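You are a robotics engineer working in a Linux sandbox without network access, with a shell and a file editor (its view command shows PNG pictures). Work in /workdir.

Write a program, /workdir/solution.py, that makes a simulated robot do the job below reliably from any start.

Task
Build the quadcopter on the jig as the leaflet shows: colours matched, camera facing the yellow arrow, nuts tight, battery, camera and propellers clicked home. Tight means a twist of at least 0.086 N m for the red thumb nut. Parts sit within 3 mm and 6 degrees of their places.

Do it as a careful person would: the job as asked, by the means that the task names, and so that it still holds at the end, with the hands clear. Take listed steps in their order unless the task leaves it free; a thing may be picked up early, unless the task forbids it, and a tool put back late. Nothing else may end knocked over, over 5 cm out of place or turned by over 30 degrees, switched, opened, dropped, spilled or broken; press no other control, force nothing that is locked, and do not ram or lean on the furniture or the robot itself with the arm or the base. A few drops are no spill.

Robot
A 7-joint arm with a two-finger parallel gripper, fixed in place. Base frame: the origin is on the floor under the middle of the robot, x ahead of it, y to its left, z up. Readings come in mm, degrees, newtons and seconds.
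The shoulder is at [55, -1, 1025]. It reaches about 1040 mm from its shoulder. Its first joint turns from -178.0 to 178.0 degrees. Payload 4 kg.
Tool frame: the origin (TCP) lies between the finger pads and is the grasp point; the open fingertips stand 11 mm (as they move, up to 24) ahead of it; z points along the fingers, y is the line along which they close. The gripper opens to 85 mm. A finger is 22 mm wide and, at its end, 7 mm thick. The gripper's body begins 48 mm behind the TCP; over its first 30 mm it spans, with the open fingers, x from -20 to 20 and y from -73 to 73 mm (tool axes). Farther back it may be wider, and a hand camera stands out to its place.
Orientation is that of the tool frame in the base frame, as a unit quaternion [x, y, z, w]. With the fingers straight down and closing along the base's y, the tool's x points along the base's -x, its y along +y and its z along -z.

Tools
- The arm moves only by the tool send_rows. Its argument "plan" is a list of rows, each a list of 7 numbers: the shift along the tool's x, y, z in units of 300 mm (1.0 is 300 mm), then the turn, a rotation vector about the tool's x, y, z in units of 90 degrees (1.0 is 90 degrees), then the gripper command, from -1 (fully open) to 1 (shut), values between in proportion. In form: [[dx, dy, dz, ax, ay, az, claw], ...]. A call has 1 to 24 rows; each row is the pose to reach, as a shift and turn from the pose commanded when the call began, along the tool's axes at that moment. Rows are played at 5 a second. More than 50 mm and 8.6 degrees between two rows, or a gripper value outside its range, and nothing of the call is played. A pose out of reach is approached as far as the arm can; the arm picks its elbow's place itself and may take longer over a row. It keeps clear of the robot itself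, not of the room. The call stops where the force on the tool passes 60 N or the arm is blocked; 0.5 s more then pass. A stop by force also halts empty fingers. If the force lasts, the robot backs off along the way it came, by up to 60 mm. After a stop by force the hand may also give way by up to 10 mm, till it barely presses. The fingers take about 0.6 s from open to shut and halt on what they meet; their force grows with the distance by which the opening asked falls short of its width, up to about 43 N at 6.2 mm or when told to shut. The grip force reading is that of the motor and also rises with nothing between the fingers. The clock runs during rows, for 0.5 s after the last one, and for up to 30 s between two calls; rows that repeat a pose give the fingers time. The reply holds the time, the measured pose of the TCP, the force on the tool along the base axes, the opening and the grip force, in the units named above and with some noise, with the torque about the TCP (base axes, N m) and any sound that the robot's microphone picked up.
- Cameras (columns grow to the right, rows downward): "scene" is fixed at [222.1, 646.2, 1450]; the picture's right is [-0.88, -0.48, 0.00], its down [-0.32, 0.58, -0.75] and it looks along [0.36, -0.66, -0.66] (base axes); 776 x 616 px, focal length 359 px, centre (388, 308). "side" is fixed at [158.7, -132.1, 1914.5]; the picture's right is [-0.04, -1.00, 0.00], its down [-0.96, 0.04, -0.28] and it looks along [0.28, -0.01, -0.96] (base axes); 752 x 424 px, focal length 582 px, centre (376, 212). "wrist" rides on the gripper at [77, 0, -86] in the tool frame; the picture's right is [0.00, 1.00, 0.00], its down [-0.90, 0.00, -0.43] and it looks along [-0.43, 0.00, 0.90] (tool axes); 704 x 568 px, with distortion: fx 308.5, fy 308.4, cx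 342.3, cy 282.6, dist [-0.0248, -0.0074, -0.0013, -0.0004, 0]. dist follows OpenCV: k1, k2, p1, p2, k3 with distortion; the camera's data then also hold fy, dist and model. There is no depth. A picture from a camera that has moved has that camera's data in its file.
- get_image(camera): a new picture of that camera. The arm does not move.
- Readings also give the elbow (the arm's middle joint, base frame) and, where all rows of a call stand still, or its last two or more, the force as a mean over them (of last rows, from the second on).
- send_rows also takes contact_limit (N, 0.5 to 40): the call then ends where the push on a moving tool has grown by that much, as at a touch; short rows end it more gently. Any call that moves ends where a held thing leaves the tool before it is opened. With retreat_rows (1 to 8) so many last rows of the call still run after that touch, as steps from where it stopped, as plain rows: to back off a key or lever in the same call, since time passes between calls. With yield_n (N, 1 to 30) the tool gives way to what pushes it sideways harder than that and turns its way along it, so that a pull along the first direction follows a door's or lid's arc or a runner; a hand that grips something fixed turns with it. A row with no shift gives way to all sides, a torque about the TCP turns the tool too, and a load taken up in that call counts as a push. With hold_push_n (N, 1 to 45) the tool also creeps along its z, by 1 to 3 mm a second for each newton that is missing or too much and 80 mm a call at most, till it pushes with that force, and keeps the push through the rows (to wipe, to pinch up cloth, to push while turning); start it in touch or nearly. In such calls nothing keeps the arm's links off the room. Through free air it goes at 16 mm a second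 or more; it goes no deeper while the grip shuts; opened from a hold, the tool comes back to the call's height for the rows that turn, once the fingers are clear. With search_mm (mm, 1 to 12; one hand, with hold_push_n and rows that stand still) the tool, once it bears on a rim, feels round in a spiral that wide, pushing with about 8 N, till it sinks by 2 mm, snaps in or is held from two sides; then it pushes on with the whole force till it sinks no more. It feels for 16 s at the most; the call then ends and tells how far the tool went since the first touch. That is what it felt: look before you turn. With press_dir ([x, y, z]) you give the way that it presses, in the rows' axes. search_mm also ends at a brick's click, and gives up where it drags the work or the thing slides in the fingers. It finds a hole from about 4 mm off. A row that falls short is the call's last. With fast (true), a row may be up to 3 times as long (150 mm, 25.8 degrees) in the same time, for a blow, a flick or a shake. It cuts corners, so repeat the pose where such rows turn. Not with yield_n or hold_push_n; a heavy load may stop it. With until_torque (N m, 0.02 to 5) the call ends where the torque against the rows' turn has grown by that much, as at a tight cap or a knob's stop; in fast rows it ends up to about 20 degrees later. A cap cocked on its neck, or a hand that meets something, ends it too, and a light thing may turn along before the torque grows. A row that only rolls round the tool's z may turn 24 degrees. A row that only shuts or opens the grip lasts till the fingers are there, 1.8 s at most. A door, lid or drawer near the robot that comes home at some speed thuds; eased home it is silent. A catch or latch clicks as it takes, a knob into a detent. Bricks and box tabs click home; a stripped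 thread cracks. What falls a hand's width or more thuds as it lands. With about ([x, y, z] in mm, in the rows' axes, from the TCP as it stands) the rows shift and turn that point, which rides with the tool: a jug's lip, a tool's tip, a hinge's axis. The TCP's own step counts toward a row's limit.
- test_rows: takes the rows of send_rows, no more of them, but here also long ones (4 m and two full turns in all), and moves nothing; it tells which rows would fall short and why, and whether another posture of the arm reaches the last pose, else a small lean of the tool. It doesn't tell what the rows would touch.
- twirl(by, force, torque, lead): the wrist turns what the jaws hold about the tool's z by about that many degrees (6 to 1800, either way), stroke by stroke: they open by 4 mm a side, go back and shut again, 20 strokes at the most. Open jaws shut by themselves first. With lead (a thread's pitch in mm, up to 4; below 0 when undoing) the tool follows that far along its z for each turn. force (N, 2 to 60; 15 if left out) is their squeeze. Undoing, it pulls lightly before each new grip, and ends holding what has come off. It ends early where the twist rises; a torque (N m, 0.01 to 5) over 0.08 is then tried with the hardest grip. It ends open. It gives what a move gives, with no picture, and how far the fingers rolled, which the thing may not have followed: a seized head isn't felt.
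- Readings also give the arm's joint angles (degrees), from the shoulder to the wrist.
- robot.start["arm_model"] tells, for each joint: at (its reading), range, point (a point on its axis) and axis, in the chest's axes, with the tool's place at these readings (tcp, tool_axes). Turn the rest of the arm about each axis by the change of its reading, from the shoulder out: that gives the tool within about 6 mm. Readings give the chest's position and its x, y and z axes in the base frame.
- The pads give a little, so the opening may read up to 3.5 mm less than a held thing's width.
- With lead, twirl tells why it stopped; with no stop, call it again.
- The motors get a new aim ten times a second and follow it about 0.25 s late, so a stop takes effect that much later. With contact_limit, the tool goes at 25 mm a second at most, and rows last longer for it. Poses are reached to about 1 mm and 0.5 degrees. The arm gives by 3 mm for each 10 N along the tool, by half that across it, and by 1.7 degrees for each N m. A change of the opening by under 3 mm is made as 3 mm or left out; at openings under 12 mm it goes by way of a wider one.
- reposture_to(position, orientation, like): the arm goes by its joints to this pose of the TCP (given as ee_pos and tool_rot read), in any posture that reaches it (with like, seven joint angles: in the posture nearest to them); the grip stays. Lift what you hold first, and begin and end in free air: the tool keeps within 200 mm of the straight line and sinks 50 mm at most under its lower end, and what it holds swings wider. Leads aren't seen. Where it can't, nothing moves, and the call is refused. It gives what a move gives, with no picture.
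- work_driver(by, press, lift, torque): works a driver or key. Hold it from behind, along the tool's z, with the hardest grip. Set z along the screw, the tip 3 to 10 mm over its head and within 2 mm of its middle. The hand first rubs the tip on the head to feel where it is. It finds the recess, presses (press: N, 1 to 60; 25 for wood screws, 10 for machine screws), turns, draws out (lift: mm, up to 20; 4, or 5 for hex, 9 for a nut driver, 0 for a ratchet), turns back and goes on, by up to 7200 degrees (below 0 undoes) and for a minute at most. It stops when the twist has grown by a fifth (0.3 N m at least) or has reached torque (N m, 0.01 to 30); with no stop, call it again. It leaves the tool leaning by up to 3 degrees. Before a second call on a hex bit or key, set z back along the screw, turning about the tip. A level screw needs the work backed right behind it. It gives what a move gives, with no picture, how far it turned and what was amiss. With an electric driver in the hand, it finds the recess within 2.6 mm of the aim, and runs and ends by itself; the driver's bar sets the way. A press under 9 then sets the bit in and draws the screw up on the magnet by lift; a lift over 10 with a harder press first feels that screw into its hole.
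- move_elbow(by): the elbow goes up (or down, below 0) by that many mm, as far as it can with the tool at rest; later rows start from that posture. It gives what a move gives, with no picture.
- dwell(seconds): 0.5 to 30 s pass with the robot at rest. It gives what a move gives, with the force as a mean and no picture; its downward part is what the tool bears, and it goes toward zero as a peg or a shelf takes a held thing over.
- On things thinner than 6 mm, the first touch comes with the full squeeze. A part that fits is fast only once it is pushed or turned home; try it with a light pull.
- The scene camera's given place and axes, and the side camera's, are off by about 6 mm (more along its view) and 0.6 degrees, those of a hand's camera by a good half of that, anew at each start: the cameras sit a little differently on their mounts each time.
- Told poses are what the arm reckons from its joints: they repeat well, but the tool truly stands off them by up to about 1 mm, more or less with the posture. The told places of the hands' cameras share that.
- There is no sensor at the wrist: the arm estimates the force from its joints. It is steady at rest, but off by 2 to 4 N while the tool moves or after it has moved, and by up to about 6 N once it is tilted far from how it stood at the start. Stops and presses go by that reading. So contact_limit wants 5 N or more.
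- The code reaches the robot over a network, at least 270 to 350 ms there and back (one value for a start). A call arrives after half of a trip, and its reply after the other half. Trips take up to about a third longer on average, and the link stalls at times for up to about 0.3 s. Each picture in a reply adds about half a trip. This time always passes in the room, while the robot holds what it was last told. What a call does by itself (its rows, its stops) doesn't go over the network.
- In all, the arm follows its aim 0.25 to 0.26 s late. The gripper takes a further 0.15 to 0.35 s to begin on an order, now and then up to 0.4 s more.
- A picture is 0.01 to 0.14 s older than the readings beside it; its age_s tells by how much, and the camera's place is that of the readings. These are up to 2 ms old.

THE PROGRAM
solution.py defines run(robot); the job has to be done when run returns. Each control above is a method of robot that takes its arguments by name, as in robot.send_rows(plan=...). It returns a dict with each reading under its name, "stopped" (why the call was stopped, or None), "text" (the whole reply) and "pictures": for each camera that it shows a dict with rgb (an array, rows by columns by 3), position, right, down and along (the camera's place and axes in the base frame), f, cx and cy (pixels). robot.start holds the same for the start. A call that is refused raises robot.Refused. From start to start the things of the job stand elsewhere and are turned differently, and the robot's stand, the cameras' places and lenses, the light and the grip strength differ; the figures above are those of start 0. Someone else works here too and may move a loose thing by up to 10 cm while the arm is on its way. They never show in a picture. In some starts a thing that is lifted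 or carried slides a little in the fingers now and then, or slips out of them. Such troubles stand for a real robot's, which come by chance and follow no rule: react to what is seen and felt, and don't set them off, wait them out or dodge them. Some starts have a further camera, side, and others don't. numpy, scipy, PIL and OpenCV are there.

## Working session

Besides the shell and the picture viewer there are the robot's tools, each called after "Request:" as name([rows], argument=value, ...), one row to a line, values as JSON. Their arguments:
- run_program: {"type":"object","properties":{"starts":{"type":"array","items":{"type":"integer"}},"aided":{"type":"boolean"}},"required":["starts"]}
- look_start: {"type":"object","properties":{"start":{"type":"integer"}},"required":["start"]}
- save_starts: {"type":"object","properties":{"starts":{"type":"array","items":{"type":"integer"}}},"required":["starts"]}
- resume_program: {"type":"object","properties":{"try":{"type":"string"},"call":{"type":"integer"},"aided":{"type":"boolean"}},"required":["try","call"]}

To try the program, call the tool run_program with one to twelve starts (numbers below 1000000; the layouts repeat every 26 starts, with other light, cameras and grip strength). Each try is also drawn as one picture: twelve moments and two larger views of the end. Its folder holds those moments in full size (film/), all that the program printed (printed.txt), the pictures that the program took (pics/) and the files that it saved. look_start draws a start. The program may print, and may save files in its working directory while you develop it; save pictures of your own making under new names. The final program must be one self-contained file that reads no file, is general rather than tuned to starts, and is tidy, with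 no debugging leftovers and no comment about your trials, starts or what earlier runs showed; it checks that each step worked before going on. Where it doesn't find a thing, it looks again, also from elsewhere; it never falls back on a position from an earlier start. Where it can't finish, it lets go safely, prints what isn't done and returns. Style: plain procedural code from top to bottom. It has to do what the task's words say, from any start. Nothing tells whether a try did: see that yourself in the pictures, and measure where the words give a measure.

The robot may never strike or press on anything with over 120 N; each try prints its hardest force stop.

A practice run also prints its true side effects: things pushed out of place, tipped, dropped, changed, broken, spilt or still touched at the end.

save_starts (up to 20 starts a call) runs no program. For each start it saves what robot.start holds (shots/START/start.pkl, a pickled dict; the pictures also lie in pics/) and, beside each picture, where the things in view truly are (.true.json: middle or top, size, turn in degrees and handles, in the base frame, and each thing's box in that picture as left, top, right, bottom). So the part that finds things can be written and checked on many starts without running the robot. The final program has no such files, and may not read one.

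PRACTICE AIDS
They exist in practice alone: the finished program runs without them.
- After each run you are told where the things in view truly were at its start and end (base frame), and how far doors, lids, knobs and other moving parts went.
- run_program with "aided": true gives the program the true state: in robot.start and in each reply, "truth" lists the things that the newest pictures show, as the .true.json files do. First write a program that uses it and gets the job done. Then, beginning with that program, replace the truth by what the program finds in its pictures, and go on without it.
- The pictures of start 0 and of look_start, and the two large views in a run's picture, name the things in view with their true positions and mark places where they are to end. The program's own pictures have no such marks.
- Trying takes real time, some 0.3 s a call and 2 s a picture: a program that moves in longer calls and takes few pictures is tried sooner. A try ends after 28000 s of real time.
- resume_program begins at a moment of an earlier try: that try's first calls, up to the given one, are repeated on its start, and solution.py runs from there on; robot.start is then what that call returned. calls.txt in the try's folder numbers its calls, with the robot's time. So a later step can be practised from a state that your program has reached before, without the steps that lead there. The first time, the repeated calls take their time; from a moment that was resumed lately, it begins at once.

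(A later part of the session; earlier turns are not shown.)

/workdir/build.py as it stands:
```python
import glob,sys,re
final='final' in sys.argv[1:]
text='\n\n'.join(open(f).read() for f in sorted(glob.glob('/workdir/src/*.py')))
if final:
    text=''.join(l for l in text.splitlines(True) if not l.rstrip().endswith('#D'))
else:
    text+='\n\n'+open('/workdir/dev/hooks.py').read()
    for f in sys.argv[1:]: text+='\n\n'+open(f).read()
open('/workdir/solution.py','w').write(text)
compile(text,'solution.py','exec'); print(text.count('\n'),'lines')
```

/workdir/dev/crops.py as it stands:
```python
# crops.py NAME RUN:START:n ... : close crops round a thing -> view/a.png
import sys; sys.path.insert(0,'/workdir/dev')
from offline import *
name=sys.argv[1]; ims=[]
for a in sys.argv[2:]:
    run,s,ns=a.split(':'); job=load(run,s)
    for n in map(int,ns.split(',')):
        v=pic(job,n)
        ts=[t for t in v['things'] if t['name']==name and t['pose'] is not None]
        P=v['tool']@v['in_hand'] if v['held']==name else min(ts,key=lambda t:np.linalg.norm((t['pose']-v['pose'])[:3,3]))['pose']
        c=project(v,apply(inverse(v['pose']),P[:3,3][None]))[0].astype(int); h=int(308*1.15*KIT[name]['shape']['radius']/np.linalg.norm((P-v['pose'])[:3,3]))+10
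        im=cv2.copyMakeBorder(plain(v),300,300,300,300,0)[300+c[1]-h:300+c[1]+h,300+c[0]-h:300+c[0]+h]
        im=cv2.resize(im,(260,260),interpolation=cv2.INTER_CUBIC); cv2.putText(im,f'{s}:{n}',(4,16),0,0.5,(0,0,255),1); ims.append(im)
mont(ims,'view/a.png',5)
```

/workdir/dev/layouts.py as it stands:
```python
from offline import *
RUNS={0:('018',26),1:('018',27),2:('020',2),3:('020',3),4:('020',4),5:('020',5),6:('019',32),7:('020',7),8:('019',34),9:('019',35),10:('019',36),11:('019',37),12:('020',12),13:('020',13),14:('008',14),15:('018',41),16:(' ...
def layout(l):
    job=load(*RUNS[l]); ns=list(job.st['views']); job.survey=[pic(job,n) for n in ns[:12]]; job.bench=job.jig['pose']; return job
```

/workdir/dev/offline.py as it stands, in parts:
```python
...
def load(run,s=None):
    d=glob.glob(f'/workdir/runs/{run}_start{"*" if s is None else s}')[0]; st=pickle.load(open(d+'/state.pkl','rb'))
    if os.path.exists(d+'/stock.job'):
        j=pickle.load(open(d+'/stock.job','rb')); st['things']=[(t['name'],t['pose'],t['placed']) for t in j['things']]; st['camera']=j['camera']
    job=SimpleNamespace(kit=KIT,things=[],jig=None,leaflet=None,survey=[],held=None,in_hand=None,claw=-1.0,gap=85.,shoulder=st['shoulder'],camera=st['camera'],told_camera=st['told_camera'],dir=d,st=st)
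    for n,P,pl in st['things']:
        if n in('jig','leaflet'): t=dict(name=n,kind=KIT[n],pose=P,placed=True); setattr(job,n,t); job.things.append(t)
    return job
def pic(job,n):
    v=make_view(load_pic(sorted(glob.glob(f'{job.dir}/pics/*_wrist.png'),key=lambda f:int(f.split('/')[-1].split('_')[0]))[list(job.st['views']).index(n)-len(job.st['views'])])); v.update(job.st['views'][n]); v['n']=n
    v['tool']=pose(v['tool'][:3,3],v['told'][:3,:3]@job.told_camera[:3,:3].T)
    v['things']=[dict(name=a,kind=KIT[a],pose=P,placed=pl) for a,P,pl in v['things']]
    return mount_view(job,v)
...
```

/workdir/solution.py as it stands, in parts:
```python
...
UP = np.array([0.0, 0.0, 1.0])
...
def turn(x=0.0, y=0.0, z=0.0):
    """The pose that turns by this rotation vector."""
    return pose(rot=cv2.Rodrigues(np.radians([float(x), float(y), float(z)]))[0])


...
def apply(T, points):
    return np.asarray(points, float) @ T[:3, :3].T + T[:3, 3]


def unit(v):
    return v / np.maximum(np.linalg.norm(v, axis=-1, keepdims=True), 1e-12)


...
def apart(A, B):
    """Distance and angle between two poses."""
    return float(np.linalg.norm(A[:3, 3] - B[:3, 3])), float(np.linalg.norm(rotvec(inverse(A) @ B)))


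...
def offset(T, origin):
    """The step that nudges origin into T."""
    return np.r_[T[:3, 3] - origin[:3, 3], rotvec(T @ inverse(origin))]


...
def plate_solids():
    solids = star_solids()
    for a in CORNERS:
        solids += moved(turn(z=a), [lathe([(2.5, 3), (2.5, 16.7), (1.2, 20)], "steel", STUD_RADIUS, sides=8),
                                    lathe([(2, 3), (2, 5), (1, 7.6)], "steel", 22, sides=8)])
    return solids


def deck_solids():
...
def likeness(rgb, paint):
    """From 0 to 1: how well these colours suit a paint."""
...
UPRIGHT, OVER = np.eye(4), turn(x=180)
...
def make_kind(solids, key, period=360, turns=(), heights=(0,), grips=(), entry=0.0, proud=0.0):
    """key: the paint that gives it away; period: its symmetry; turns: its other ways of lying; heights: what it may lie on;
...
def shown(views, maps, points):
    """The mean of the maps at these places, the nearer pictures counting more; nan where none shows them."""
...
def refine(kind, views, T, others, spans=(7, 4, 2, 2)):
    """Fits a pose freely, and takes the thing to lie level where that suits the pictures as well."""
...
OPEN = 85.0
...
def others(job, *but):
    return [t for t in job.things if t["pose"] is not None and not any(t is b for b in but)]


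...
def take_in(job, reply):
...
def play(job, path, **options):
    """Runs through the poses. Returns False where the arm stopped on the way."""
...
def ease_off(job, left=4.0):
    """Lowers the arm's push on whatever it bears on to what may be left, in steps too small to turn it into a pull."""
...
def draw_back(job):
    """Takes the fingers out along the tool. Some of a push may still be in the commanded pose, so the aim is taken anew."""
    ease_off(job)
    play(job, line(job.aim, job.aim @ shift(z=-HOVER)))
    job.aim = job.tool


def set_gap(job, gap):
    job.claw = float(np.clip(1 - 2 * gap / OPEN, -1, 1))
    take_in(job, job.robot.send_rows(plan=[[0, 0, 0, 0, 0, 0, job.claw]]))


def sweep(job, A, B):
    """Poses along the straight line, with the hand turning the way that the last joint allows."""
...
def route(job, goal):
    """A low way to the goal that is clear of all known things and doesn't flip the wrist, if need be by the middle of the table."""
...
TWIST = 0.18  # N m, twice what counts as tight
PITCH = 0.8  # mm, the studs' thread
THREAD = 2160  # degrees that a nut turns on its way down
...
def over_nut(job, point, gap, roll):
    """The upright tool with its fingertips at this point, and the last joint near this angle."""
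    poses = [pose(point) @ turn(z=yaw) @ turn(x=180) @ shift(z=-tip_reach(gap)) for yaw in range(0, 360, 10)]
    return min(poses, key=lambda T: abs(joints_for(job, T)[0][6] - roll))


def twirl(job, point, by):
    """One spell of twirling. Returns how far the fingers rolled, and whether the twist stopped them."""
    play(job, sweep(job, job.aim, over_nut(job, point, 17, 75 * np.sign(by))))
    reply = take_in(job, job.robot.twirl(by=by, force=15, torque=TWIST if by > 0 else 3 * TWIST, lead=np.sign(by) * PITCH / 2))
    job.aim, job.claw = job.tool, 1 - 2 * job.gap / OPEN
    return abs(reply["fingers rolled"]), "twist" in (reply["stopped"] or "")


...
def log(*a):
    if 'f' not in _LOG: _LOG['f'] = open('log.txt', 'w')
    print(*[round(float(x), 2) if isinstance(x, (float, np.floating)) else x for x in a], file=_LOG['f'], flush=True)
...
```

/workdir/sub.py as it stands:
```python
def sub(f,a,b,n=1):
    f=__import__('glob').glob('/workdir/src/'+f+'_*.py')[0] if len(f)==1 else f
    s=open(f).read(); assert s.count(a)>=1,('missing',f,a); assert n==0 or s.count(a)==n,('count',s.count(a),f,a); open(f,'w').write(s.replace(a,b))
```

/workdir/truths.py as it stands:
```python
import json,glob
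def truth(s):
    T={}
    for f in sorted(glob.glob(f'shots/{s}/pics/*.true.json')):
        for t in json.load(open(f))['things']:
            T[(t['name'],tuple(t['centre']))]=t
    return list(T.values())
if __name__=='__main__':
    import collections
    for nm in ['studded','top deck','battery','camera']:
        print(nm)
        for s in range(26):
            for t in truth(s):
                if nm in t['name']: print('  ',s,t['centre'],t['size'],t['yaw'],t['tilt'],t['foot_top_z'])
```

View /workdir/view/a.png

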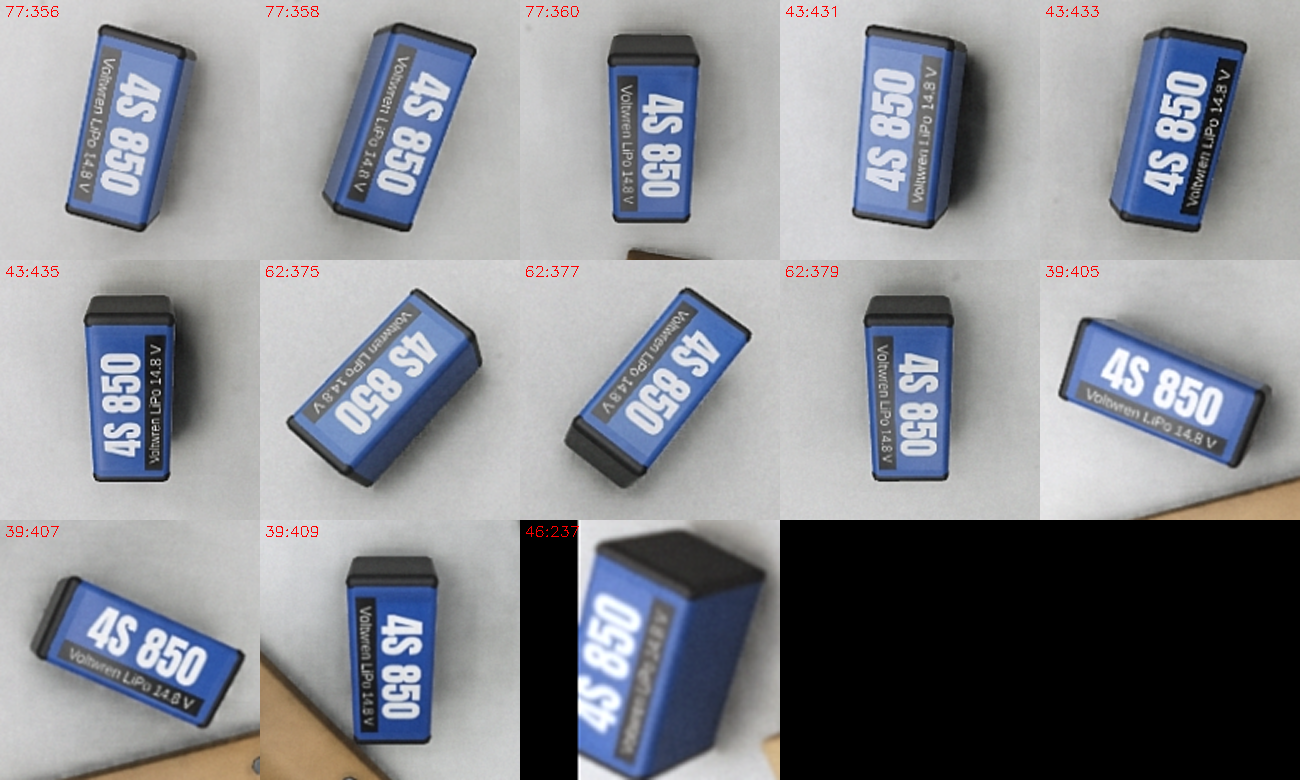

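```bash
cd /workdir && python - <<'E'
from sub import sub
sub('d','"plate": make_kind(plate_solids(), "black", 180, [OVER], (0, 9, 17),','"plate": make_kind(plate_solids(), "black", 180, (), (0, 9, 17),')
sub('d','make_kind(deck_solids(), "black", 360, [OVER], (0, 9, 17)','make_kind(deck_solids(), "black", 360, (), (0, 9, 17)')
sub('f','''    path = route(job, goal) if abs(job.reply["joint angles"][4]) < 110 else None
''','''    joints = np.abs(job.reply["joint angles"])
    path = route(job, goal) if joints[2] < 70 and joints[4] < 110 else None
''')
sub('j','''def twirl(job, point, by):
    """One spell of twirling. Returns how far the fingers rolled, and whether the twist stopped them."""
    play(job, sweep(job, job.aim, over_nut(job, point, 17, 75 * np.sign(by))))
    reply = take_in(job, job.robot.twirl(by=by, force=15, torque=TWIST if by > 0 else 3 * TWIST, lead=np.sign(by) * PITCH / 2))
    job.aim, job.claw = job.tool, 1 - 2 * job.gap / OPEN
    return abs(reply["fingers rolled"]), "twist" in (reply["stopped"] or "")
''','''def twirl(job, point, by):
    """Twirls a nut by about this angle, or until it binds for good. Returns how far it went, and whether it binds.

    The fingertips keep their height. They go lower after slipping off the nut, and higher after binding early."""
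    way, turned, binds = np.sign(by), 0.0, False
    for _ in range(9):
        set_gap(job, 28)
        goal = over_nut(job, point, 17, 75 * way)
        play(job, sweep(job, job.aim, goal) + [goal])
        reply = take_in(job, job.robot.twirl(by=720 * way, force=15, torque=TWIST if way > 0 else 3 * TWIST, lead=0.2 * way))
        job.aim, job.claw = job.tool, 1 - 2 * job.gap / OPEN
        turned, again, binds = turned + abs(reply["fingers rolled"]), binds, "twist" in (reply["stopped"] or "")
        if turned >= abs(by) or (binds and (again or turned > 0.8 * THREAD)):
            break
        point = point + UP * 0.7 * (binds - (job.gap < 10))
    return turned, binds
''')
sub('j','''    point = np.r_[(job.tool @ job.in_hand)[:2, 3], goal[2, 3] + 3.8]
    ease_off(job)
    job.held["pose"], job.held = goal, None
    set_gap(job, 28)
    turned, twist = 0.0, False
    while not twist and turned < 2 * THREAD:
        rolled, twist = twirl(job, point, 720)
        turned += max(rolled, 360 * (not twist))
    log("twirled", turned, twist)  #D
    tight = twist and turned > 0.65 * THREAD
    for _ in range(0 if tight else int(min(turned, THREAD) / 720 + 1.5)):
        twirl(job, point, -720)
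        set_gap(job, 28)
    draw_back(job)
''','''    point = np.r_[(job.tool @ job.in_hand)[:2, 3], goal[2, 3] + 2.8]
    ease_off(job)
    job.held["pose"], job.held = goal, None
    turned, binds = twirl(job, point, 2 * THREAD)
    log("twirled", turned, binds)  #D
    tight = binds and turned > 0.65 * THREAD
    if not tight:
        twirl(job, point, -min(turned, THREAD) - 360)
    set_gap(job, 28)
    draw_back(job)
''')
sub('j','''PITCH = 0.8  # mm, the studs' thread
''','')
sub('i','''def take_stock(job):''','''def by_label(thing, views, T, rest):
    """The battery's pose, turned about its length so that its top is the face with print, or else one that doesn't show."""
    label = np.array([(x, y, 14) for x in range(-10, 11, 2) for y in range(-24, 25, 2)])

    def print_on(angle):
        U = T @ turn(y=angle)
        facing = [view for view in views if U[:3, 2] @ unit((view["pose"] - U)[:3, 3]) > 0.4]
        plain = shown(facing, [np.where(view["hidden"], np.nan, likeness(view["rgb"], "blue")) for view in facing], apply(U, label))
        log("label", angle, len(facing), 1 - np.nanmean(plain) if np.isfinite(plain).any() else None)  #D
        return 1 - np.nanmean(plain) if np.isfinite(plain).mean() > 0.5 else 0.25 - 0.01 * (angle % 180 > 0)

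    return refine(thing["kind"], views, T @ turn(y=max(range(0, 360, 90), key=print_on)), rest)[0]


def take_stock(job):''')
sub('i','''            shifted = apart(T, thing["pose"])[0]
''','''            shifted = apart(T, thing["pose"])[0]
            if thing["name"] == "battery":
                T = by_label(thing, views, T, others(job, thing))
''')
E
python build.py && cat dev/devfit.py | head -20 && cat > /tmp/t.py <<'E'
import sys; sys.path.insert(0,'/workdir/dev')
from offline import *
import solution
solution.log=lambda *a: print(*[round(float(x),2) if isinstance(x,(float,np.floating)) else x for x in a],end=' | ')
for run,s,ns in (('023',77,(356,358,360)),('023',43,(431,433,435)),('023',62,(375,377,379)),('023',39,(405,407,409))):
    job=load(run,s); vs=[pic(job,n) for n in ns]
    th=[t for t in vs[2]['things'] if t['name']=='battery'][0]
    for a in (0,90,180):
        T=solution.by_label(th,vs[:2],th['pose']@turn(y=a),[]); print(s,a,offset(T,th['pose']).round(1))
E
python /tmp/t.py
```

```text
1734 lines
import sys; sys.path[:0]=['/workdir/dev','/workdir']
import glob,re
_G=globals()
for _f in sorted(glob.glob('/workdir/src/[a-z]_*.py')): exec(compile(open(_f).read(),_f,'exec'),_G)
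exec(open('/workdir/dev/hooks.py').read()); log=lambda *a: print(re.sub(r"np.float64\(([^)]*)\)|(-?\d+\.\d\d)\d+",lambda m: m.group(2) or "%.1f"%float(m.group(1))," ".join(map(str,a))))
from io_ import load_pic
from mont import mont
MOUNT0=pose((77,0,-86),np.array([[0,1,0],[-0.9028,0,-0.4301],[-0.4301,0,0.9028]]).T)
def V(run,n,cam='wrist'):
    v=make_view(load_pic(glob.glob(f'/workdir/runs/{run}*/pics/{n:03d}_{cam}.png')[0]))
    if cam=='wrist':
        for poly in ([(0,425),(130,400),(172,355),(200,325),(232,325),(240,372),(205,470),(215,490),(470,490),(485,468),(440,372),(448,323),(484,323),(515,355),(560,400),(704,420),(704,568),(0,568)],):
            cv2.fillPoly(v['hidden'],[np.array(poly)],1)
    return v
def draw(view,items,s=3,margin=25,gamma=0.7,box=None):
    pts=[]
    for shape,T in items:
        e=outline(view,shape,T)
        if e: pts.append((project(view,apply(T,e['point'])),e['border']))
    allp=np.vstack([p for p,_ in pts]) if pts else np.array([[0,0],[704,568]])
label 0 2 0.67 | label 90 0 None | label 180 0 None | label 270 0 None | 77 0 [ 0.  0. -0.  0. -0.  0.]
label 0 0 None | label 90 0 None | label 180 0 None | label 270 2 0.67 | 77 90 [ 0.  0. -0.  0. -0.  0.]
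label 0 0 None | label 90 0 None | label 180 2 0.67 | label 270 0 None | 77 180 [ 0.  0. -0.  0. -0.  0.]
label 0 2 0.6 | label 90 0 None | label 180 0 None | label 270 0 None | 43 0 [ 0. -0.  0.  0.  0. -0.]
label 0 0 None | label 90 0 None | label 180 0 None | label 270 2 0.6 | 43 90 [ 0. -0.  0.  0.  0. -0.]
label 0 0 None | label 90 0 None | label 180 2 0.6 | label 270 0 None | 43 180 [ 0. -0.  0.  0.  0. -0.]
label 0 2 0.65 | label 90 0 None | label 180 0 None | label 270 1 0.02 | 62 0 [-0.  0. -0.  0.  0.  0.]
label 0 0 None | label 90 0 None | label 180 1 0.02 | label 270 2 0.65 | 62 90 [-0.  0. -0.  0.  0.  0.]
label 0 0 None | label 90 1 0.02 | label 180 2 0.65 | label 270 0 None | 62 180 [-0.  0. -0.  0.  0.  0.]
label 0 2 0.66 | label 90 0 None | label 180 0 None | label 270 0 None | 39 0 [-0. -0.  0. -0.  0.  0.]
label 0 0 None | label 90 0 None | label 180 0 None | label 270 2 0.66 | 39 90 [-0. -0.  0. -0.  0.  0.]
label 0 0 None | label 90 0 None | label 180 2 0.66 | label 270 0 None | 39 180 [-0. -0.  0. -0.  0.  0.]
```

```bash
cd /workdir && python - <<'E'
from sub import sub
sub('i','unit((view["pose"] - U)[:3, 3]) > 0.4]','unit((view["pose"] - U)[:3, 3]) > 0.3]')
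E
python build.py; cat dev/dry.py; cat dev/r_survey.py
```

```text
1734 lines
# dry.py MODE seeds [layouts] : kinematic dry run of the planner. MODE plain | moved | dropped
from layouts import *
import devfit, collections
G=devfit._G; mode=sys.argv[1]; seeds=eval(sys.argv[2]); Ls=[int(x) for x in sys.argv[3:] if x.isdigit()] or range(26); verbose='v' in sys.argv
if not verbose: G['log']=lambda *a: None
G['truth_of']=lambda *a: ''
CAN=make_shape([rod(28,0,90,'dark')],4.0)
def play_(job,path,**o):
    for T in path:
        q=joints_for(job,T)[0]; job.bend=min(job.bend,q[5])
        for c in job.cans: job.near=min(job.near,distance(hand_shape(round(job.gap)),T,CAN,c,30))
        job.leaf=min(job.leaf,distance(hand_shape(round(job.gap)),T,job.leaflet['kind']['shape'],job.leaflet['pose'],30))
    job.aim=job.tool=path[-1]; job.reply={'joint angles':q,'contact_force':[0,0,0],'stopped':None}; return True
def set_gap_(job,g): job.gap=min(g,85) if g else job.gap
def inspect_(job,t):
    if not look_at(job,t['pose'][:3,3],175+t['kind']['shape']['radius']/3): raise RuntimeError('no viewpoint '+t['name'])
    t['views']=best_views(job.survey,t['pose'][:3,3],2)
def pick_(job,t,grip):
    at=t['pose']@askew(grip)['tool']; travel(job,at@shift(z=-HOVER)); job.gap=grip['open']; play_(job,line(job.aim,at)); job.gap=grip['gap']
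    job.held,job.grip,job.in_hand=t,grip,inverse(grip['tool']); job.picks.append((t['name'],round(lean_of(at)),round(apart(grip['skew'],UPRIGHT)[1]))); play_(job,line(job.aim,lifted(job.aim,30)))
def let_(job,gap):
    job.held['pose']=job.tool@job.in_hand; job.held=None; job.gap=min(gap,85); play_(job,line(job.aim,job.aim@shift(z=-HOVER)))
def put_(job,goal):
    t=job.held; travel(job,lifted(goal@inverse(job.in_hand),25)); play_(job,[goal@inverse(job.in_hand)]); let_(job,job.grip['open']); t['pose']=lifted(t['pose'],TABLE-lowest(t['kind']['shape'],t['pose'])); job.asides.append(t['name'])
def lower_(job,base,seat):
    travel(job,lifted(base['pose']@seat@inverse(job.in_hand),job.held['kind']['entry']+12)); play_(job,[base['pose']@seat@inverse(job.in_hand)]); job.clicked=bool(job.held['kind']['proud'])
def screw_(job,goal): let_(job,28); return True
def sits_(job,t,base,seat,*a): t['pose']=base['pose']@seat; look_at(job,t['pose'][:3,3]); return True
def recover_(job,h):
    if job.held: job.held=None
def unwind_(job): job.trouble['unwind']+=1; play_(job,[midway(job,heading(job.aim[:3,3]-job.shoulder),300)])
def print_(*a):
    if verbose: print(*a)
    job.trouble[' '.join(map(str,a[1:]))]+=1
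G.update(play=play_,set_gap=set_gap_,look=lambda job:1,inspect=inspect_,pick_up=pick_,let_go=let_,put_down=put_,lower_onto=lower_,click_home=lambda job:let_(job,job.grip["open"]) or True,in_views=lambda *a:UPRIGHT,follow=lambda *a:1,screw_home=screw_,sits=sits_,recover=recover_,check_work=lambda job:0,print=print_,unwind=unwind_)
for l in Ls:
  base=layout(l); st=base.st
  first=st['things'] if os.path.exists(base.dir+'/stock.job') or l==14 else next(v['things'] for v in st['views'].values() if len(v['things'])>3)
  if l==14: first=[(n,P,0) for n,P in pickle.load(open('dev/things_14.pkl','rb'))]
  for seed in seeds:
    job=SimpleNamespace(**vars(base)); job.things=[base.jig,base.leaflet]; job.robot=SimpleNamespace(Refused=RuntimeError); job.clicked=False
    job.things+=[dict(name=n,kind=KIT[n],pose=P,placed=False,dropped=False,tried=[],views=[]) for n,P,_ in first if n not in('jig','leaflet')]
    rng=np.random.default_rng(seed*100+l); J=job.jig['pose']
    for t in job.things[2:]:
        if t['pose'] is None: print(l,'missing',t['name']); continue
        t['pose']=settle(t['kind'],[],t['pose'],[],t['kind']['heights'])
        if mode!='plain' and rng.random()<0.5:
            for _ in range(50):
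                a=rng.uniform(0,6.28); p=t['pose'][:3,3]+100*rng.random()**.5*np.array([np.cos(a),np.sin(a),0]); p[2]=TABLE
                lie=levelled(t['kind'],t['pose'])[1] if mode=='moved' else t['kind']['lies'][rng.integers(len(t['kind']['lies']))]
                T=pose(p)@turn(z=rng.uniform(0,360))@lie['pose']; b=apply(inverse(J),p)
                if np.linalg.norm((p-job.shoulder)[:2])<840 and b[1]<185 and abs(b[0])<570 and not in_the_way(t['kind']['shape'],T,others(job,t),2): t['pose']=T; break
    job.cans=[J@shift(x,-400,-9.7) for x in(452,-465)]; job.near=job.leaf=30; job.bend=90; job.picks=[]; job.asides=[]; job.trouble=collections.Counter()
    play_(job,[job.survey[-1]['tool']]); t0=time.time(); res='ok'
    try: build(job)
    except LookupError as e:
        res='FAIL '+str(e); n=str(e).split('the ')[1].split(" can")[0] if 'the ' in str(e) else ''
        for t in others(job):
            if t['name']==n and not t['placed']: res+=' %s r%d up%s'%(apply(inverse(J),t['pose'][:3,3]).round(),np.linalg.norm((t['pose'][:3,3]-job.shoulder)[:2]),t['pose'][:3,2].round(1))
    if res!='ok' or mode=='plain' or job.near<10 or verbose: print(l,seed,res,'%ds'%(time.time()-t0),'can %d leaf %d bend %d'%(job.near,job.leaf,job.bend),'aside',[a[:8] for a in job.asides],dict(job.trouble) or '',flush=True)
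def run(robot):
    job = start_job(robot)
    set_up(job)
    save_job(job, 'stock')
```

```bash
cd /workdir && cp solution.py dev/solution_024.py
(cd /workdir && nohup nice -n 19 python dev/dry.py moved "[1,2,3]" > dev/dry_moved.txt 2>&1 &)
```

```text
(no output)
```

Request:
run_program(starts=[115,118,106,107,108,109,111,116,122,123,127,124])

```text
start 115: the simulator could not run this start; take another

start 118: the program ran to its end; ended at 2091 s after 605 calls; force stops 0; side effects: none; picture: runs/024_start118/film.png
truly, at the start (base frame, mm): studded bottom plate middle [493.0, 150.0, 761.0], turned 62.0 degrees; green motor arm middle [187.0, 392.0, 758.0], turned 69.0 degrees; orange motor arm middle [62.0, 688.0, 758.0], turned -135.0 degrees; green motor arm middle [283.0, 497.0, 758.0], turned 136.0 degrees; orange motor arm middle [187.0, 566.0, 758.0], turned -144.0 degrees; top deck middle [578.0, 367.0, 751.0], turned -137.0 degrees; red thumb nut middle [338.0, 512.0, 747.0], turned -179.0 degrees; red thumb nut middle [190.0, 749.0, 747.0], turned -91.0 degrees; red thumb nut middle [272.0, 654.0, 747.0], turned 108.0 degrees; red thumb nut middle [333.0, 634.0, 747.0], turned 159.0 degrees; blue flight battery middle [488.0, 458.0, 753.0], turned -66.0 degrees; white nose camera middle [397.0, 573.0, 750.0], turned 104.0 degrees; green two-blade propeller middle [596.0, -66.0, 764.0], turned -23.0 degrees; orange two-blade propeller middle [623.0, -14.0, 764.0], turned -30.0 degrees; green two-blade propeller middle [676.0, 89.0, 764.0], turned -25.0 degrees; orange two-blade propeller middle [649.0, 38.0, 764.0], turned -32.0 degrees
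truly, at the end (base frame, mm): studded bottom plate middle [393.0, 329.0, 770.0], turned 135.0 degrees; green motor arm middle [469.0, 329.0, 781.0], turned 0.0 degrees; orange motor arm middle [393.0, 404.0, 781.0], turned 90.0 degrees; green motor arm middle [318.0, 329.0, 781.0], turned 179.0 degrees; orange motor arm middle [393.0, 254.0, 781.0], turned -90.0 degrees; top deck middle [394.0, 329.0, 774.0], turned -45.0 degrees; red thumb nut middle [351.0, 329.0, 778.0], turned 66.0 degrees; red thumb nut middle [393.0, 371.0, 778.0], turned -142.0 degrees; red thumb nut middle [436.0, 329.0, 778.0], turned 37.0 degrees; red thumb nut middle [393.0, 286.0, 778.0], turned -165.0 degrees; blue flight battery middle [402.0, 338.0, 785.0], turned -44.0 degrees; white nose camera middle [352.0, 287.0, 786.0], turned -44.0 degrees; green two-blade propeller middle [514.0, 329.0, 791.0], turned -1.0 degrees; orange two-blade propeller middle [393.0, 449.0, 791.0], turned 92.0 degrees; green two-blade propeller middle [274.0, 330.0, 791.0], turned -2.0 degrees; orange two-blade propeller middle [393.0, 209.0, 791.0], turned 91.0 degrees
Trying again: no grip on the nut
The quadcopter is built.

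start 106: the program ran to its end; ended at 1904 s after 607 calls; force stops 0; side effects: none; picture: runs/024_start106/film.png
truly, at the start (base frame, mm): studded bottom plate middle [561.0, 31.0, 767.0], turned 109.0 degrees; green motor arm middle [442.0, 140.0, 758.0], turned -60.0 degrees; orange motor arm middle [250.0, 348.0, 758.0], turned 161.0 degrees; green motor arm middle [636.0, 343.0, 758.0], turned -42.0 degrees; orange motor arm middle [362.0, 441.0, 758.0], turned -20.0 degrees; top deck middle [710.0, 197.0, 753.0], turned 161.0 degrees; red thumb nut middle [330.0, 636.0, 747.0], turned 109.0 degrees; red thumb nut middle [474.0, 335.0, 756.0], turned -143.0 degrees; red thumb nut middle [316.0, 272.0, 747.0], turned 51.0 degrees; red thumb nut middle [230.0, 592.0, 747.0], turned 69.0 degrees; blue flight battery middle [391.0, 558.0, 753.0], turned 158.0 degrees; white nose camera middle [432.0, 364.0, 750.0], turned 116.0 degrees; green two-blade propeller middle [687.0, -83.0, 764.0], turned -51.0 degrees; orange two-blade propeller middle [735.0, -50.0, 764.0], turned -58.0 degrees; green two-blade propeller middle [830.0, 17.0, 764.0], turned -53.0 degrees; orange two-blade propeller middle [782.0, -16.0, 764.0], turned -60.0 degrees
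truly, at the end (base frame, mm): studded bottom plate middle [534.0, 259.0, 770.0], turned 135.0 degrees; green motor arm middle [610.0, 259.0, 781.0], turned 0.0 degrees; orange motor arm middle [535.0, 334.0, 781.0], turned 90.0 degrees; green motor arm middle [459.0, 259.0, 781.0], turned 179.0 degrees; orange motor arm middle [534.0, 183.0, 781.0], turned -90.0 degrees; top deck middle [535.0, 259.0, 774.0], turned -45.0 degrees; red thumb nut middle [577.0, 259.0, 778.0], turned 25.0 degrees; red thumb nut middle [492.0, 259.0, 778.0], turned 142.0 degrees; red thumb nut middle [534.0, 216.0, 778.0], turned -56.0 degrees; red thumb nut middle [534.0, 301.0, 778.0], turned 18.0 degrees; blue flight battery middle [543.0, 267.0, 785.0], turned 135.0 degrees; white nose camera middle [493.0, 216.0, 786.0], turned -44.0 degrees; green two-blade propeller middle [414.0, 259.0, 791.0], turned -2.0 degrees; orange two-blade propeller middle [533.0, 139.0, 791.0], turned 91.0 degrees; green two-blade propeller middle [654.0, 258.0, 791.0], turned -1.0 degrees; orange two-blade propeller middle [535.0, 378.0, 791.0], turned 92.0 degrees
The quadcopter is built.

start 107: the program ran to its end; ended at 1959 s after 637 calls; force stops 0; side effects: none; picture: runs/024_start107/film.png
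truly, at the start (base frame, mm): studded bottom plate middle [465.0, 184.0, 763.0], turned -157.0 degrees; green motor arm middle [211.0, 753.0, 758.0], turned -147.0 degrees; orange motor arm middle [33.0, 620.0, 758.0], turned -102.0 degrees; green motor arm middle [194.0, 464.0, 758.0], turned 14.0 degrees; orange motor arm middle [257.0, 257.0, 758.0], turned 133.0 degrees; top deck middle [597.0, 326.0, 758.0], turned -130.0 degrees; red thumb nut middle [297.0, 322.0, 756.0], turned 84.0 degrees; red thumb nut middle [212.0, 369.0, 747.0], turned -161.0 degrees; red thumb nut middle [425.0, 510.0, 747.0], turned 21.0 degrees; red thumb nut middle [336.0, 485.0, 747.0], turned 41.0 degrees; blue flight battery middle [115.0, 510.0, 753.0], turned -43.0 degrees; white nose camera middle [247.0, 607.0, 750.0], turned 127.0 degrees; green two-blade propeller middle [603.0, 14.0, 764.0], turned -40.0 degrees; orange two-blade propeller middle [643.0, 56.0, 764.0], turned -47.0 degrees; green two-blade propeller middle [723.0, 140.0, 764.0], turned -42.0 degrees; orange two-blade propeller middle [683.0, 98.0, 764.0], turned -49.0 degrees
truly, at the end (base frame, mm): studded bottom plate middle [393.0, 329.0, 770.0], turned 135.0 degrees; green motor arm middle [469.0, 329.0, 781.0], turned 0.0 degrees; orange motor arm middle [393.0, 404.0, 781.0], turned 90.0 degrees; green motor arm middle [317.0, 329.0, 781.0], turned 180.0 degrees; orange motor arm middle [392.0, 254.0, 781.0], turned -90.0 degrees; top deck middle [393.0, 330.0, 774.0], turned -45.0 degrees; red thumb nut middle [393.0, 372.0, 778.0], turned 107.0 degrees; red thumb nut middle [393.0, 287.0, 778.0], turned -120.0 degrees; red thumb nut middle [435.0, 329.0, 778.0], turned -15.0 degrees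; red thumb nut middle [350.0, 330.0, 778.0], turned -66.0 degrees; blue flight battery middle [402.0, 338.0, 785.0], turned -45.0 degrees; white nose camera middle [351.0, 288.0, 786.0], turned -45.0 degrees; green two-blade propeller middle [273.0, 330.0, 791.0], turned -1.0 degrees; orange two-blade propeller middle [392.0, 210.0, 791.0], turned 92.0 degrees; green two-blade propeller middle [513.0, 329.0, 791.0], turned -1.0 degrees; orange two-blade propeller middle [393.0, 449.0, 791.0], turned 92.0 degrees
Trying again: the nut was in the way
The quadcopter is built.

start 108: the simulator could not run this start; take another

start 109: the program ran to its end; ended at 2151 s after 680 calls; force stops 0; side effects: none; picture: runs/024_start109/film.png
truly, at the start (base frame, mm): studded bottom plate middle [541.0, -46.0, 765.0], turned 126.0 degrees; green motor arm middle [244.0, 269.0, 758.0], turned 141.0 degrees; orange motor arm middle [400.0, 352.0, 758.0], turned -82.0 degrees; green motor arm middle [534.0, 441.0, 758.0], turned -51.0 degrees; orange motor arm middle [333.0, 290.0, 758.0], turned 130.0 degrees; top deck middle [762.0, 81.0, 763.0], turned 129.0 degrees; red thumb nut middle [293.0, 563.0, 747.0], turned 67.0 degrees; red thumb nut middle [330.0, 204.0, 747.0], turned 47.0 degrees; red thumb nut middle [193.0, 518.0, 747.0], turned 13.0 degrees; red thumb nut middle [267.0, 360.0, 747.0], turned 109.0 degrees; blue flight battery middle [99.0, 466.0, 753.0], turned 57.0 degrees; white nose camera middle [677.0, 295.0, 750.0], turned 62.0 degrees; green two-blade propeller middle [702.0, -149.0, 764.0], turned -59.0 degrees; orange two-blade propeller middle [754.0, -122.0, 764.0], turned -66.0 degrees; green two-blade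 propeller middle [857.0, -69.0, 764.0], turned -61.0 degrees; orange two-blade propeller middle [805.0, -96.0, 764.0], turned -68.0 degrees
truly, at the end (base frame, mm): studded bottom plate middle [534.0, 188.0, 770.0], turned 134.0 degrees; green motor arm middle [611.0, 188.0, 781.0], turned 0.0 degrees; orange motor arm middle [534.0, 113.0, 781.0], turned -90.0 degrees; green motor arm middle [459.0, 188.0, 781.0], turned 180.0 degrees; orange motor arm middle [535.0, 264.0, 781.0], turned 91.0 degrees; top deck middle [535.0, 188.0, 774.0], turned -45.0 degrees; red thumb nut middle [577.0, 187.0, 778.0], turned -21.0 degrees; red thumb nut middle [492.0, 188.0, 778.0], turned 19.0 degrees; red thumb nut middle [535.0, 230.0, 778.0], turned -69.0 degrees; red thumb nut middle [534.0, 145.0, 778.0], turned -38.0 degrees; blue flight battery middle [543.0, 197.0, 785.0], turned -45.0 degrees; white nose camera middle [493.0, 147.0, 786.0], turned -45.0 degrees; green two-blade propeller middle [415.0, 188.0, 791.0], turned -1.0 degrees; orange two-blade propeller middle [534.0, 68.0, 791.0], turned 91.0 degrees; green two-blade propeller middle [655.0, 188.0, 791.0], turned 0.0 degrees; orange two-blade propeller middle [534.0, 308.0, 791.0], turned 92.0 degrees
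Trying again: the nut slipped out of the fingers
Trying again: the part doesn't sit in the fingers as it should
The quadcopter is built.

start 111: the program ran to its end; ended at 1901 s after 591 calls; force stops 0; side effects: none; picture: runs/024_start111/film.png
truly, at the start (base frame, mm): studded bottom plate middle [317.0, -104.0, 756.0], turned -156.0 degrees; green motor arm middle [305.0, 84.0, 758.0], turned 60.0 degrees; orange motor arm middle [546.0, 372.0, 758.0], turned -164.0 degrees; green motor arm middle [537.0, 158.0, 758.0], turned -1.0 degrees; orange motor arm middle [391.0, 141.0, 758.0], turned 93.0 degrees; top deck middle [571.0, -247.0, 763.0], turned 82.0 degrees; red thumb nut middle [376.0, 230.0, 747.0], turned -85.0 degrees; red thumb nut middle [580.0, 102.0, 747.0], turned 39.0 degrees; red thumb nut middle [549.0, 46.0, 747.0], turned -163.0 degrees; red thumb nut middle [500.0, -19.0, 756.0], turned 10.0 degrees; blue flight battery middle [617.0, 3.0, 753.0], turned 169.0 degrees; white nose camera middle [311.0, 361.0, 750.0], turned 101.0 degrees; green two-blade propeller middle [337.0, -470.0, 764.0], turned -85.0 degrees; orange two-blade propeller middle [395.0, -469.0, 764.0], turned -92.0 degrees; green two-blade propeller middle [511.0, -466.0, 764.0], turned -87.0 degrees; orange two-blade propeller middle [453.0, -468.0, 764.0], turned -94.0 degrees
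truly, at the end (base frame, mm): studded bottom plate middle [460.0, -95.0, 770.0], turned -90.0 degrees; green motor arm middle [407.0, -42.0, 781.0], turned 134.0 degrees; orange motor arm middle [513.0, -42.0, 781.0], turned 45.0 degrees; green motor arm middle [514.0, -149.0, 781.0], turned -45.0 degrees; orange motor arm middle [407.0, -149.0, 781.0], turned -134.0 degrees; top deck middle [460.0, -96.0, 774.0], turned -90.0 degrees; red thumb nut middle [491.0, -65.0, 778.0], turned -148.0 degrees; red thumb nut middle [490.0, -125.0, 778.0], turned -23.0 degrees; red thumb nut middle [430.0, -125.0, 778.0], turned 3.0 degrees; red thumb nut middle [431.0, -65.0, 778.0], turned -66.0 degrees; blue flight battery middle [472.0, -95.0, 785.0], turned 91.0 degrees; white nose camera middle [401.0, -96.0, 786.0], turned -90.0 degrees; green two-blade propeller middle [546.0, -181.0, 791.0], turned -47.0 degrees; orange two-blade propeller middle [545.0, -11.0, 791.0], turned 46.0 degrees; green two-blade propeller middle [376.0, -10.0, 791.0], turned -47.0 degrees; orange two-blade propeller middle [376.0, -180.0, 791.0], turned 47.0 degrees
The quadcopter is built.

start 116: the program did not end by itself; ended at 84 s after 44 calls; force stops 0; side effects: none; picture: runs/024_start116/film.png
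truly, at the start (base frame, mm): studded bottom plate middle [324.0, -379.0, 760.0], turned -171.0 degrees; green motor arm middle [316.0, 16.0, 758.0], turned 92.0 degrees; orange motor arm middle [591.0, 211.0, 758.0], turned -153.0 degrees; green motor arm middle [636.0, 108.0, 758.0], turned -174.0 degrees; orange motor arm middle [395.0, -95.0, 758.0], turned -8.0 degrees; top deck middle [536.0, -407.0, 763.0], turned -82.0 degrees; red thumb nut middle [409.0, 51.0, 747.0], turned 40.0 degrees; red thumb nut middle [298.0, -160.0, 747.0], turned -109.0 degrees; red thumb nut middle [515.0, -185.0, 756.0], turned -3.0 degrees; red thumb nut middle [494.0, -8.0, 747.0], turned -101.0 degrees; blue flight battery middle [535.0, -62.0, 753.0], turned -78.0 degrees; white nose camera middle [491.0, 203.0, 750.0], turned -2.0 degrees; green two-blade propeller middle [310.0, -567.0, 764.0], turned -95.0 degrees; orange two-blade propeller middle [368.0, -575.0, 764.0], turned -102.0 degrees; green two-blade propeller middle [482.0, -592.0, 764.0], turned -97.0 degrees; orange two-blade propeller middle [425.0, -584.0, 764.0], turned -104.0 degrees
truly, at the end (base frame, mm): studded bottom plate middle [324.0, -379.0, 760.0], turned -171.0 degrees; green motor arm middle [316.0, 16.0, 758.0], turned 92.0 degrees; orange motor arm middle [591.0, 211.0, 758.0], turned -153.0 degrees; green motor arm middle [636.0, 108.0, 758.0], turned -174.0 degrees; orange motor arm middle [395.0, -95.0, 758.0], turned -8.0 degrees; top deck middle [536.0, -407.0, 763.0], turned -82.0 degrees; red thumb nut middle [409.0, 51.0, 747.0], turned 40.0 degrees; red thumb nut middle [298.0, -160.0, 747.0], turned -109.0 degrees; red thumb nut middle [515.0, -185.0, 756.0], turned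 -3.0 degrees; red thumb nut middle [494.0, -8.0, 747.0], turned -101.0 degrees; blue flight battery middle [535.0, -62.0, 753.0], turned -78.0 degrees; white nose camera middle [491.0, 203.0, 750.0], turned -2.0 degrees; green two-blade propeller middle [310.0, -567.0, 764.0], turned -95.0 degrees; orange two-blade propeller middle [368.0, -575.0, 764.0], turned -102.0 degrees; green two-blade propeller middle [482.0, -592.0, 764.0], turned -97.0 degrees; orange two-blade propeller middle [425.0, -584.0, 764.0], turned -104.0 degrees

start 122: the program ran to its end; ended at 1987 s after 653 calls; force stops 0; side effects: none; picture: runs/024_start122/film.png
truly, at the start (base frame, mm): studded bottom plate middle [486.0, 100.0, 767.0], turned 37.0 degrees; green motor arm middle [367.0, 460.0, 758.0], turned -131.0 degrees; orange motor arm middle [243.0, 327.0, 758.0], turned 37.0 degrees; green motor arm middle [448.0, 523.0, 758.0], turned 128.0 degrees; orange motor arm middle [288.0, 637.0, 758.0], turned -37.0 degrees; top deck middle [629.0, 216.0, 763.0], turned -23.0 degrees; red thumb nut middle [489.0, 665.0, 747.0], turned -38.0 degrees; red thumb nut middle [210.0, 386.0, 747.0], turned -118.0 degrees; red thumb nut middle [236.0, 546.0, 747.0], turned 177.0 degrees; red thumb nut middle [482.0, 282.0, 756.0], turned 140.0 degrees; blue flight battery middle [283.0, 471.0, 753.0], turned -42.0 degrees; white nose camera middle [214.0, 709.0, 750.0], turned -177.0 degrees; green two-blade propeller middle [670.0, -35.0, 764.0], turned -21.0 degrees; orange two-blade propeller middle [695.0, 18.0, 764.0], turned -28.0 degrees; green two-blade propeller middle [744.0, 123.0, 764.0], turned -23.0 degrees; orange two-blade propeller middle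 [719.0, 70.0, 764.0], turned -30.0 degrees
truly, at the end (base frame, mm): studded bottom plate middle [428.0, 294.0, 770.0], turned 135.0 degrees; green motor arm middle [353.0, 294.0, 781.0], turned 180.0 degrees; orange motor arm middle [428.0, 219.0, 781.0], turned -90.0 degrees; green motor arm middle [504.0, 294.0, 781.0], turned 0.0 degrees; orange motor arm middle [429.0, 369.0, 781.0], turned 90.0 degrees; top deck middle [429.0, 295.0, 774.0], turned -45.0 degrees; red thumb nut middle [428.0, 336.0, 778.0], turned -20.0 degrees; red thumb nut middle [428.0, 251.0, 778.0], turned 90.0 degrees; red thumb nut middle [471.0, 294.0, 778.0], turned 140.0 degrees; red thumb nut middle [386.0, 294.0, 778.0], turned 133.0 degrees; blue flight battery middle [437.0, 303.0, 785.0], turned -45.0 degrees; white nose camera middle [387.0, 253.0, 786.0], turned -45.0 degrees; green two-blade propeller middle [549.0, 294.0, 791.0], turned -1.0 degrees; orange two-blade propeller middle [429.0, 413.0, 791.0], turned 91.0 degrees; green two-blade propeller middle [309.0, 294.0, 791.0], turned -2.0 degrees; orange two-blade propeller middle [428.0, 174.0, 791.0], turned 91.0 degrees
Trying again: the nut was in the way
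Trying again: the arm stopped on its way: None
The quadcopter is built.

start 123: the program ran to its end; ended at 1953 s after 586 calls; force stops 0; side effects: none; picture: runs/024_start123/film.png
truly, at the start (base frame, mm): studded bottom plate middle [601.0, 75.0, 761.0], turned 47.0 degrees; green motor arm middle [281.0, 292.0, 758.0], turned 140.0 degrees; orange motor arm middle [440.0, 450.0, 758.0], turned 32.0 degrees; green motor arm middle [574.0, 376.0, 758.0], turned -14.0 degrees; orange motor arm middle [400.0, 97.0, 758.0], turned -48.0 degrees; top deck middle [706.0, 175.0, 760.0], turned 123.0 degrees; red thumb nut middle [341.0, 466.0, 747.0], turned -102.0 degrees; red thumb nut middle [462.0, 570.0, 747.0], turned -171.0 degrees; red thumb nut middle [213.0, 391.0, 747.0], turned 119.0 degrees; red thumb nut middle [446.0, 301.0, 756.0], turned -111.0 degrees; blue flight battery middle [662.0, 305.0, 753.0], turned 10.0 degrees; white nose camera middle [331.0, 639.0, 750.0], turned -22.0 degrees; green two-blade propeller middle [673.0, -95.0, 764.0], turned -47.0 degrees; orange two-blade propeller middle [718.0, -59.0, 764.0], turned -54.0 degrees; green two-blade propeller middle [808.0, 15.0, 764.0], turned -49.0 degrees; orange two-blade propeller middle [763.0, -22.0, 764.0], turned -56.0 degrees
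truly, at the end (base frame, mm): studded bottom plate middle [499.0, 223.0, 770.0], turned 134.0 degrees; green motor arm middle [575.0, 223.0, 781.0], turned 0.0 degrees; orange motor arm middle [499.0, 298.0, 781.0], turned 90.0 degrees; green motor arm middle [423.0, 223.0, 781.0], turned -180.0 degrees; orange motor arm middle [498.0, 148.0, 781.0], turned -90.0 degrees; top deck middle [500.0, 223.0, 774.0], turned -45.0 degrees; red thumb nut middle [498.0, 181.0, 778.0], turned 137.0 degrees; red thumb nut middle [499.0, 266.0, 778.0], turned 122.0 degrees; red thumb nut middle [541.0, 223.0, 778.0], turned 41.0 degrees; red thumb nut middle [456.0, 224.0, 778.0], turned 169.0 degrees; blue flight battery middle [508.0, 232.0, 785.0], turned -45.0 degrees; white nose camera middle [457.0, 182.0, 786.0], turned -46.0 degrees; green two-blade propeller middle [379.0, 223.0, 791.0], turned -1.0 degrees; orange two-blade propeller middle [499.0, 104.0, 791.0], turned 92.0 degrees; green two-blade propeller middle [619.0, 223.0, 791.0], turned -2.0 degrees; orange two-blade propeller middle [499.0, 343.0, 791.0], turned 92.0 degrees
Trying again: the camera has slid in the fingers
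The quadcopter is built.

start 127: the simulator could not run this start; take another

start 124: the program ran to its end; ended at 1992 s after 600 calls; force stops 0; side effects: none; picture: runs/024_start124/film.png
truly, at the start (base frame, mm): studded bottom plate middle [496.0, 192.0, 766.0], turned -140.0 degrees; green motor arm middle [272.0, 575.0, 758.0], turned 37.0 degrees; orange motor arm middle [339.0, 782.0, 758.0], turned 17.0 degrees; green motor arm middle [140.0, 794.0, 758.0], turned -4.0 degrees; orange motor arm middle [183.0, 501.0, 758.0], turned 148.0 degrees; top deck middle [592.0, 323.0, 760.0], turned -154.0 degrees; red thumb nut middle [-2.0, 607.0, 747.0], turned 32.0 degrees; red thumb nut middle [91.0, 659.0, 747.0], turned 25.0 degrees; red thumb nut middle [354.0, 661.0, 747.0], turned -54.0 degrees; red thumb nut middle [343.0, 350.0, 756.0], turned -105.0 degrees; blue flight battery middle [407.0, 531.0, 753.0], turned -87.0 degrees; white nose camera middle [485.0, 443.0, 750.0], turned 180.0 degrees; green two-blade propeller middle [675.0, 11.0, 764.0], turned -26.0 degrees; orange two-blade propeller middle [704.0, 61.0, 764.0], turned -33.0 degrees; green two-blade propeller middle [762.0, 162.0, 764.0], turned -28.0 degrees; orange two-blade propeller middle [733.0, 112.0, 764.0], turned -35.0 degrees
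truly, at the end (base frame, mm): studded bottom plate middle [393.0, 329.0, 770.0], turned 135.0 degrees; green motor arm middle [317.0, 330.0, 781.0], turned -180.0 degrees; orange motor arm middle [393.0, 405.0, 781.0], turned 90.0 degrees; green motor arm middle [469.0, 329.0, 781.0], turned -1.0 degrees; orange motor arm middle [392.0, 254.0, 781.0], turned -90.0 degrees; top deck middle [393.0, 330.0, 774.0], turned -45.0 degrees; red thumb nut middle [393.0, 372.0, 778.0], turned -50.0 degrees; red thumb nut middle [435.0, 329.0, 778.0], turned -33.0 degrees; red thumb nut middle [393.0, 287.0, 778.0], turned -15.0 degrees; red thumb nut middle [350.0, 329.0, 778.0], turned -68.0 degrees; blue flight battery middle [401.0, 338.0, 785.0], turned -45.0 degrees; white nose camera middle [351.0, 288.0, 786.0], turned -44.0 degrees; green two-blade propeller middle [513.0, 329.0, 791.0], turned -2.0 degrees; orange two-blade propeller middle [393.0, 449.0, 791.0], turned 92.0 degrees; green two-blade propeller middle [273.0, 330.0, 791.0], turned -2.0 degrees; orange two-blade propeller middle [392.0, 210.0, 791.0], turned 91.0 degrees
The quadcopter is built.
```

```bash
cd /workdir; ls runs | tail -14; ls runs/024_start116; cat runs/024_start116/printed.txt | tail; tail -5 runs/024_start116/log.txt | cut -c1-200; tail -3 runs/024_start116/calls.txt; cat dev/dry_moved.txt | cut -c1-330; free -m; pgrep -af python
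```

```text
023_start63
023_start77
024_start106
024_start107
024_start108
024_start109
024_start111
024_start115
024_start116
024_start118
024_start122
024_start123
024_start124
024_start127
calls.txt
film
film.png
log.txt
pics
printed.txt
solution.py
state.pkl
stock battery 0.84 [535.28 -62.17 753.36]
stock nut 0.9 [ 297.92 -161.51  746.7 ]
stock nut 0.87 [493.75  -8.63 746.91]
stock nut 0.84 [ 515.07 -184.86  755.14]
stock nut 0.76 [409.22  50.86 745.64]
42 81.3 s send_rows
43 83.6 s move_elbow
44 83.9 s get_image
0 2 FAIL the nut can't be fitted [478. 108.  -2.] r446 up[-0. -0.  1.] [444. -94.  -2.] r580 up[-0.  0. -1.] 144s can 30 leaf 16 bend 9 aside ['nut', 'nut', 'nut', 'nut', 'nut', 'nut', 'nut', 'nut', 'nut', 'nut', 'nut', 'nut', 'nut', 'nut'] 
1 1 FAIL the green propeller can't be fitted [-471. -142.   -5.] r809 up[0. 0. 1.] 361s can 30 leaf 14 bend 13 aside [] {'there is no way to move the green propeller': 14}
6 1 FAIL the green propeller can't be fitted [-402. -142.   -6.] r791 up[0. 0. 1.] 42s can 30 leaf 17 bend 12 aside [] {'there is no way to move the green propeller': 14}
8 1 FAIL the orange propeller can't be fitted [-428.  -45.   -6.] r811 up[0. 0. 1.] 61s can 30 leaf 23 bend 3 aside [] {'there is no way to move the orange propeller': 14}
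11 2 FAIL the green propeller can't be fitted [-466. -161.   -6.] r824 up[0. 0. 1.] 32s can 30 leaf 30 bend 15 aside ['camera'] {'there is no way to move the green propeller': 14}
12 1 FAIL the green propeller can't be fitted [-423.  -71.   -6.] r818 up[0. 0. 1.] 70s can 30 leaf 20 bend 13 aside ['nut', 'camera'] {'the nut was in the way': 1, 'there is no way to move the green propeller': 14}
13 1 FAIL the green propeller can't be fitted [-378. -159.   -6.] r802 up[0. 0. 1.] 46s can 30 leaf 20 bend 10 aside ['deck', 'nut'] {'the deck was in the way': 1, 'there is no way to move the green propeller': 14}
13 3 FAIL the green propeller can't be fitted [-439.  -99.   -6.] r809 up[0. 0. 1.] 36s can 30 leaf 30 bend 10 aside ['nut', 'camera', 'orange p'] {'the orange propeller was in the way': 1, 'there is no way to move the green propeller': 14}
15 2 FAIL the battery can't be fitted [ 212. -365.    4.] r782 up[0. 0. 1.] 26s can 30 leaf 30 bend 9 aside ['nut', 'nut'] {'no viewpoint battery': 14}
16 3 FAIL the green propeller can't be fitted [-405.  -89.   -6.] r830 up[0. 0. 1.] 34s can 30 leaf 14 bend 20 aside ['nut', 'camera'] {'the nut was in the way': 1, 'there is no way to move the green propeller': 14}
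17 3 FAIL the orange propeller can't be fitted [-374.  -85.   -6.] r798 up[0. 0. 1.] [-392.   23.   14.] r743 up[ 0. -0.  1.] 39s can 30 leaf 14 bend -12 aside [] {'there is no way to move the orange propeller': 14}
23 3 FAIL the camera can't be fitted [241. -63.   0.] r501 up[ 0.8 -0.6  0. ] 46s can 30 leaf 30 bend 10 aside [] {'unwind': 14, 'no free way': 14}
24 3 FAIL the nut can't be fitted [437.  26.  -2.] r594 up[0. 0. 1.] [314.  -0.  -2.] r559 up[0. 0. 1.] [509.  28.  -2.] r636 up[ 0. -0.  1.] [134. -88.  -0.] r606 up[-0.8 -0.5  0. ] 43s can 30 leaf 15 bend 15 aside [] {'there is no way to move the nut': 10}
               total        used        free      shared  buff/cache   available
Mem:            3984         287        3783          13          76        3697
Swap:              0           0           0
```

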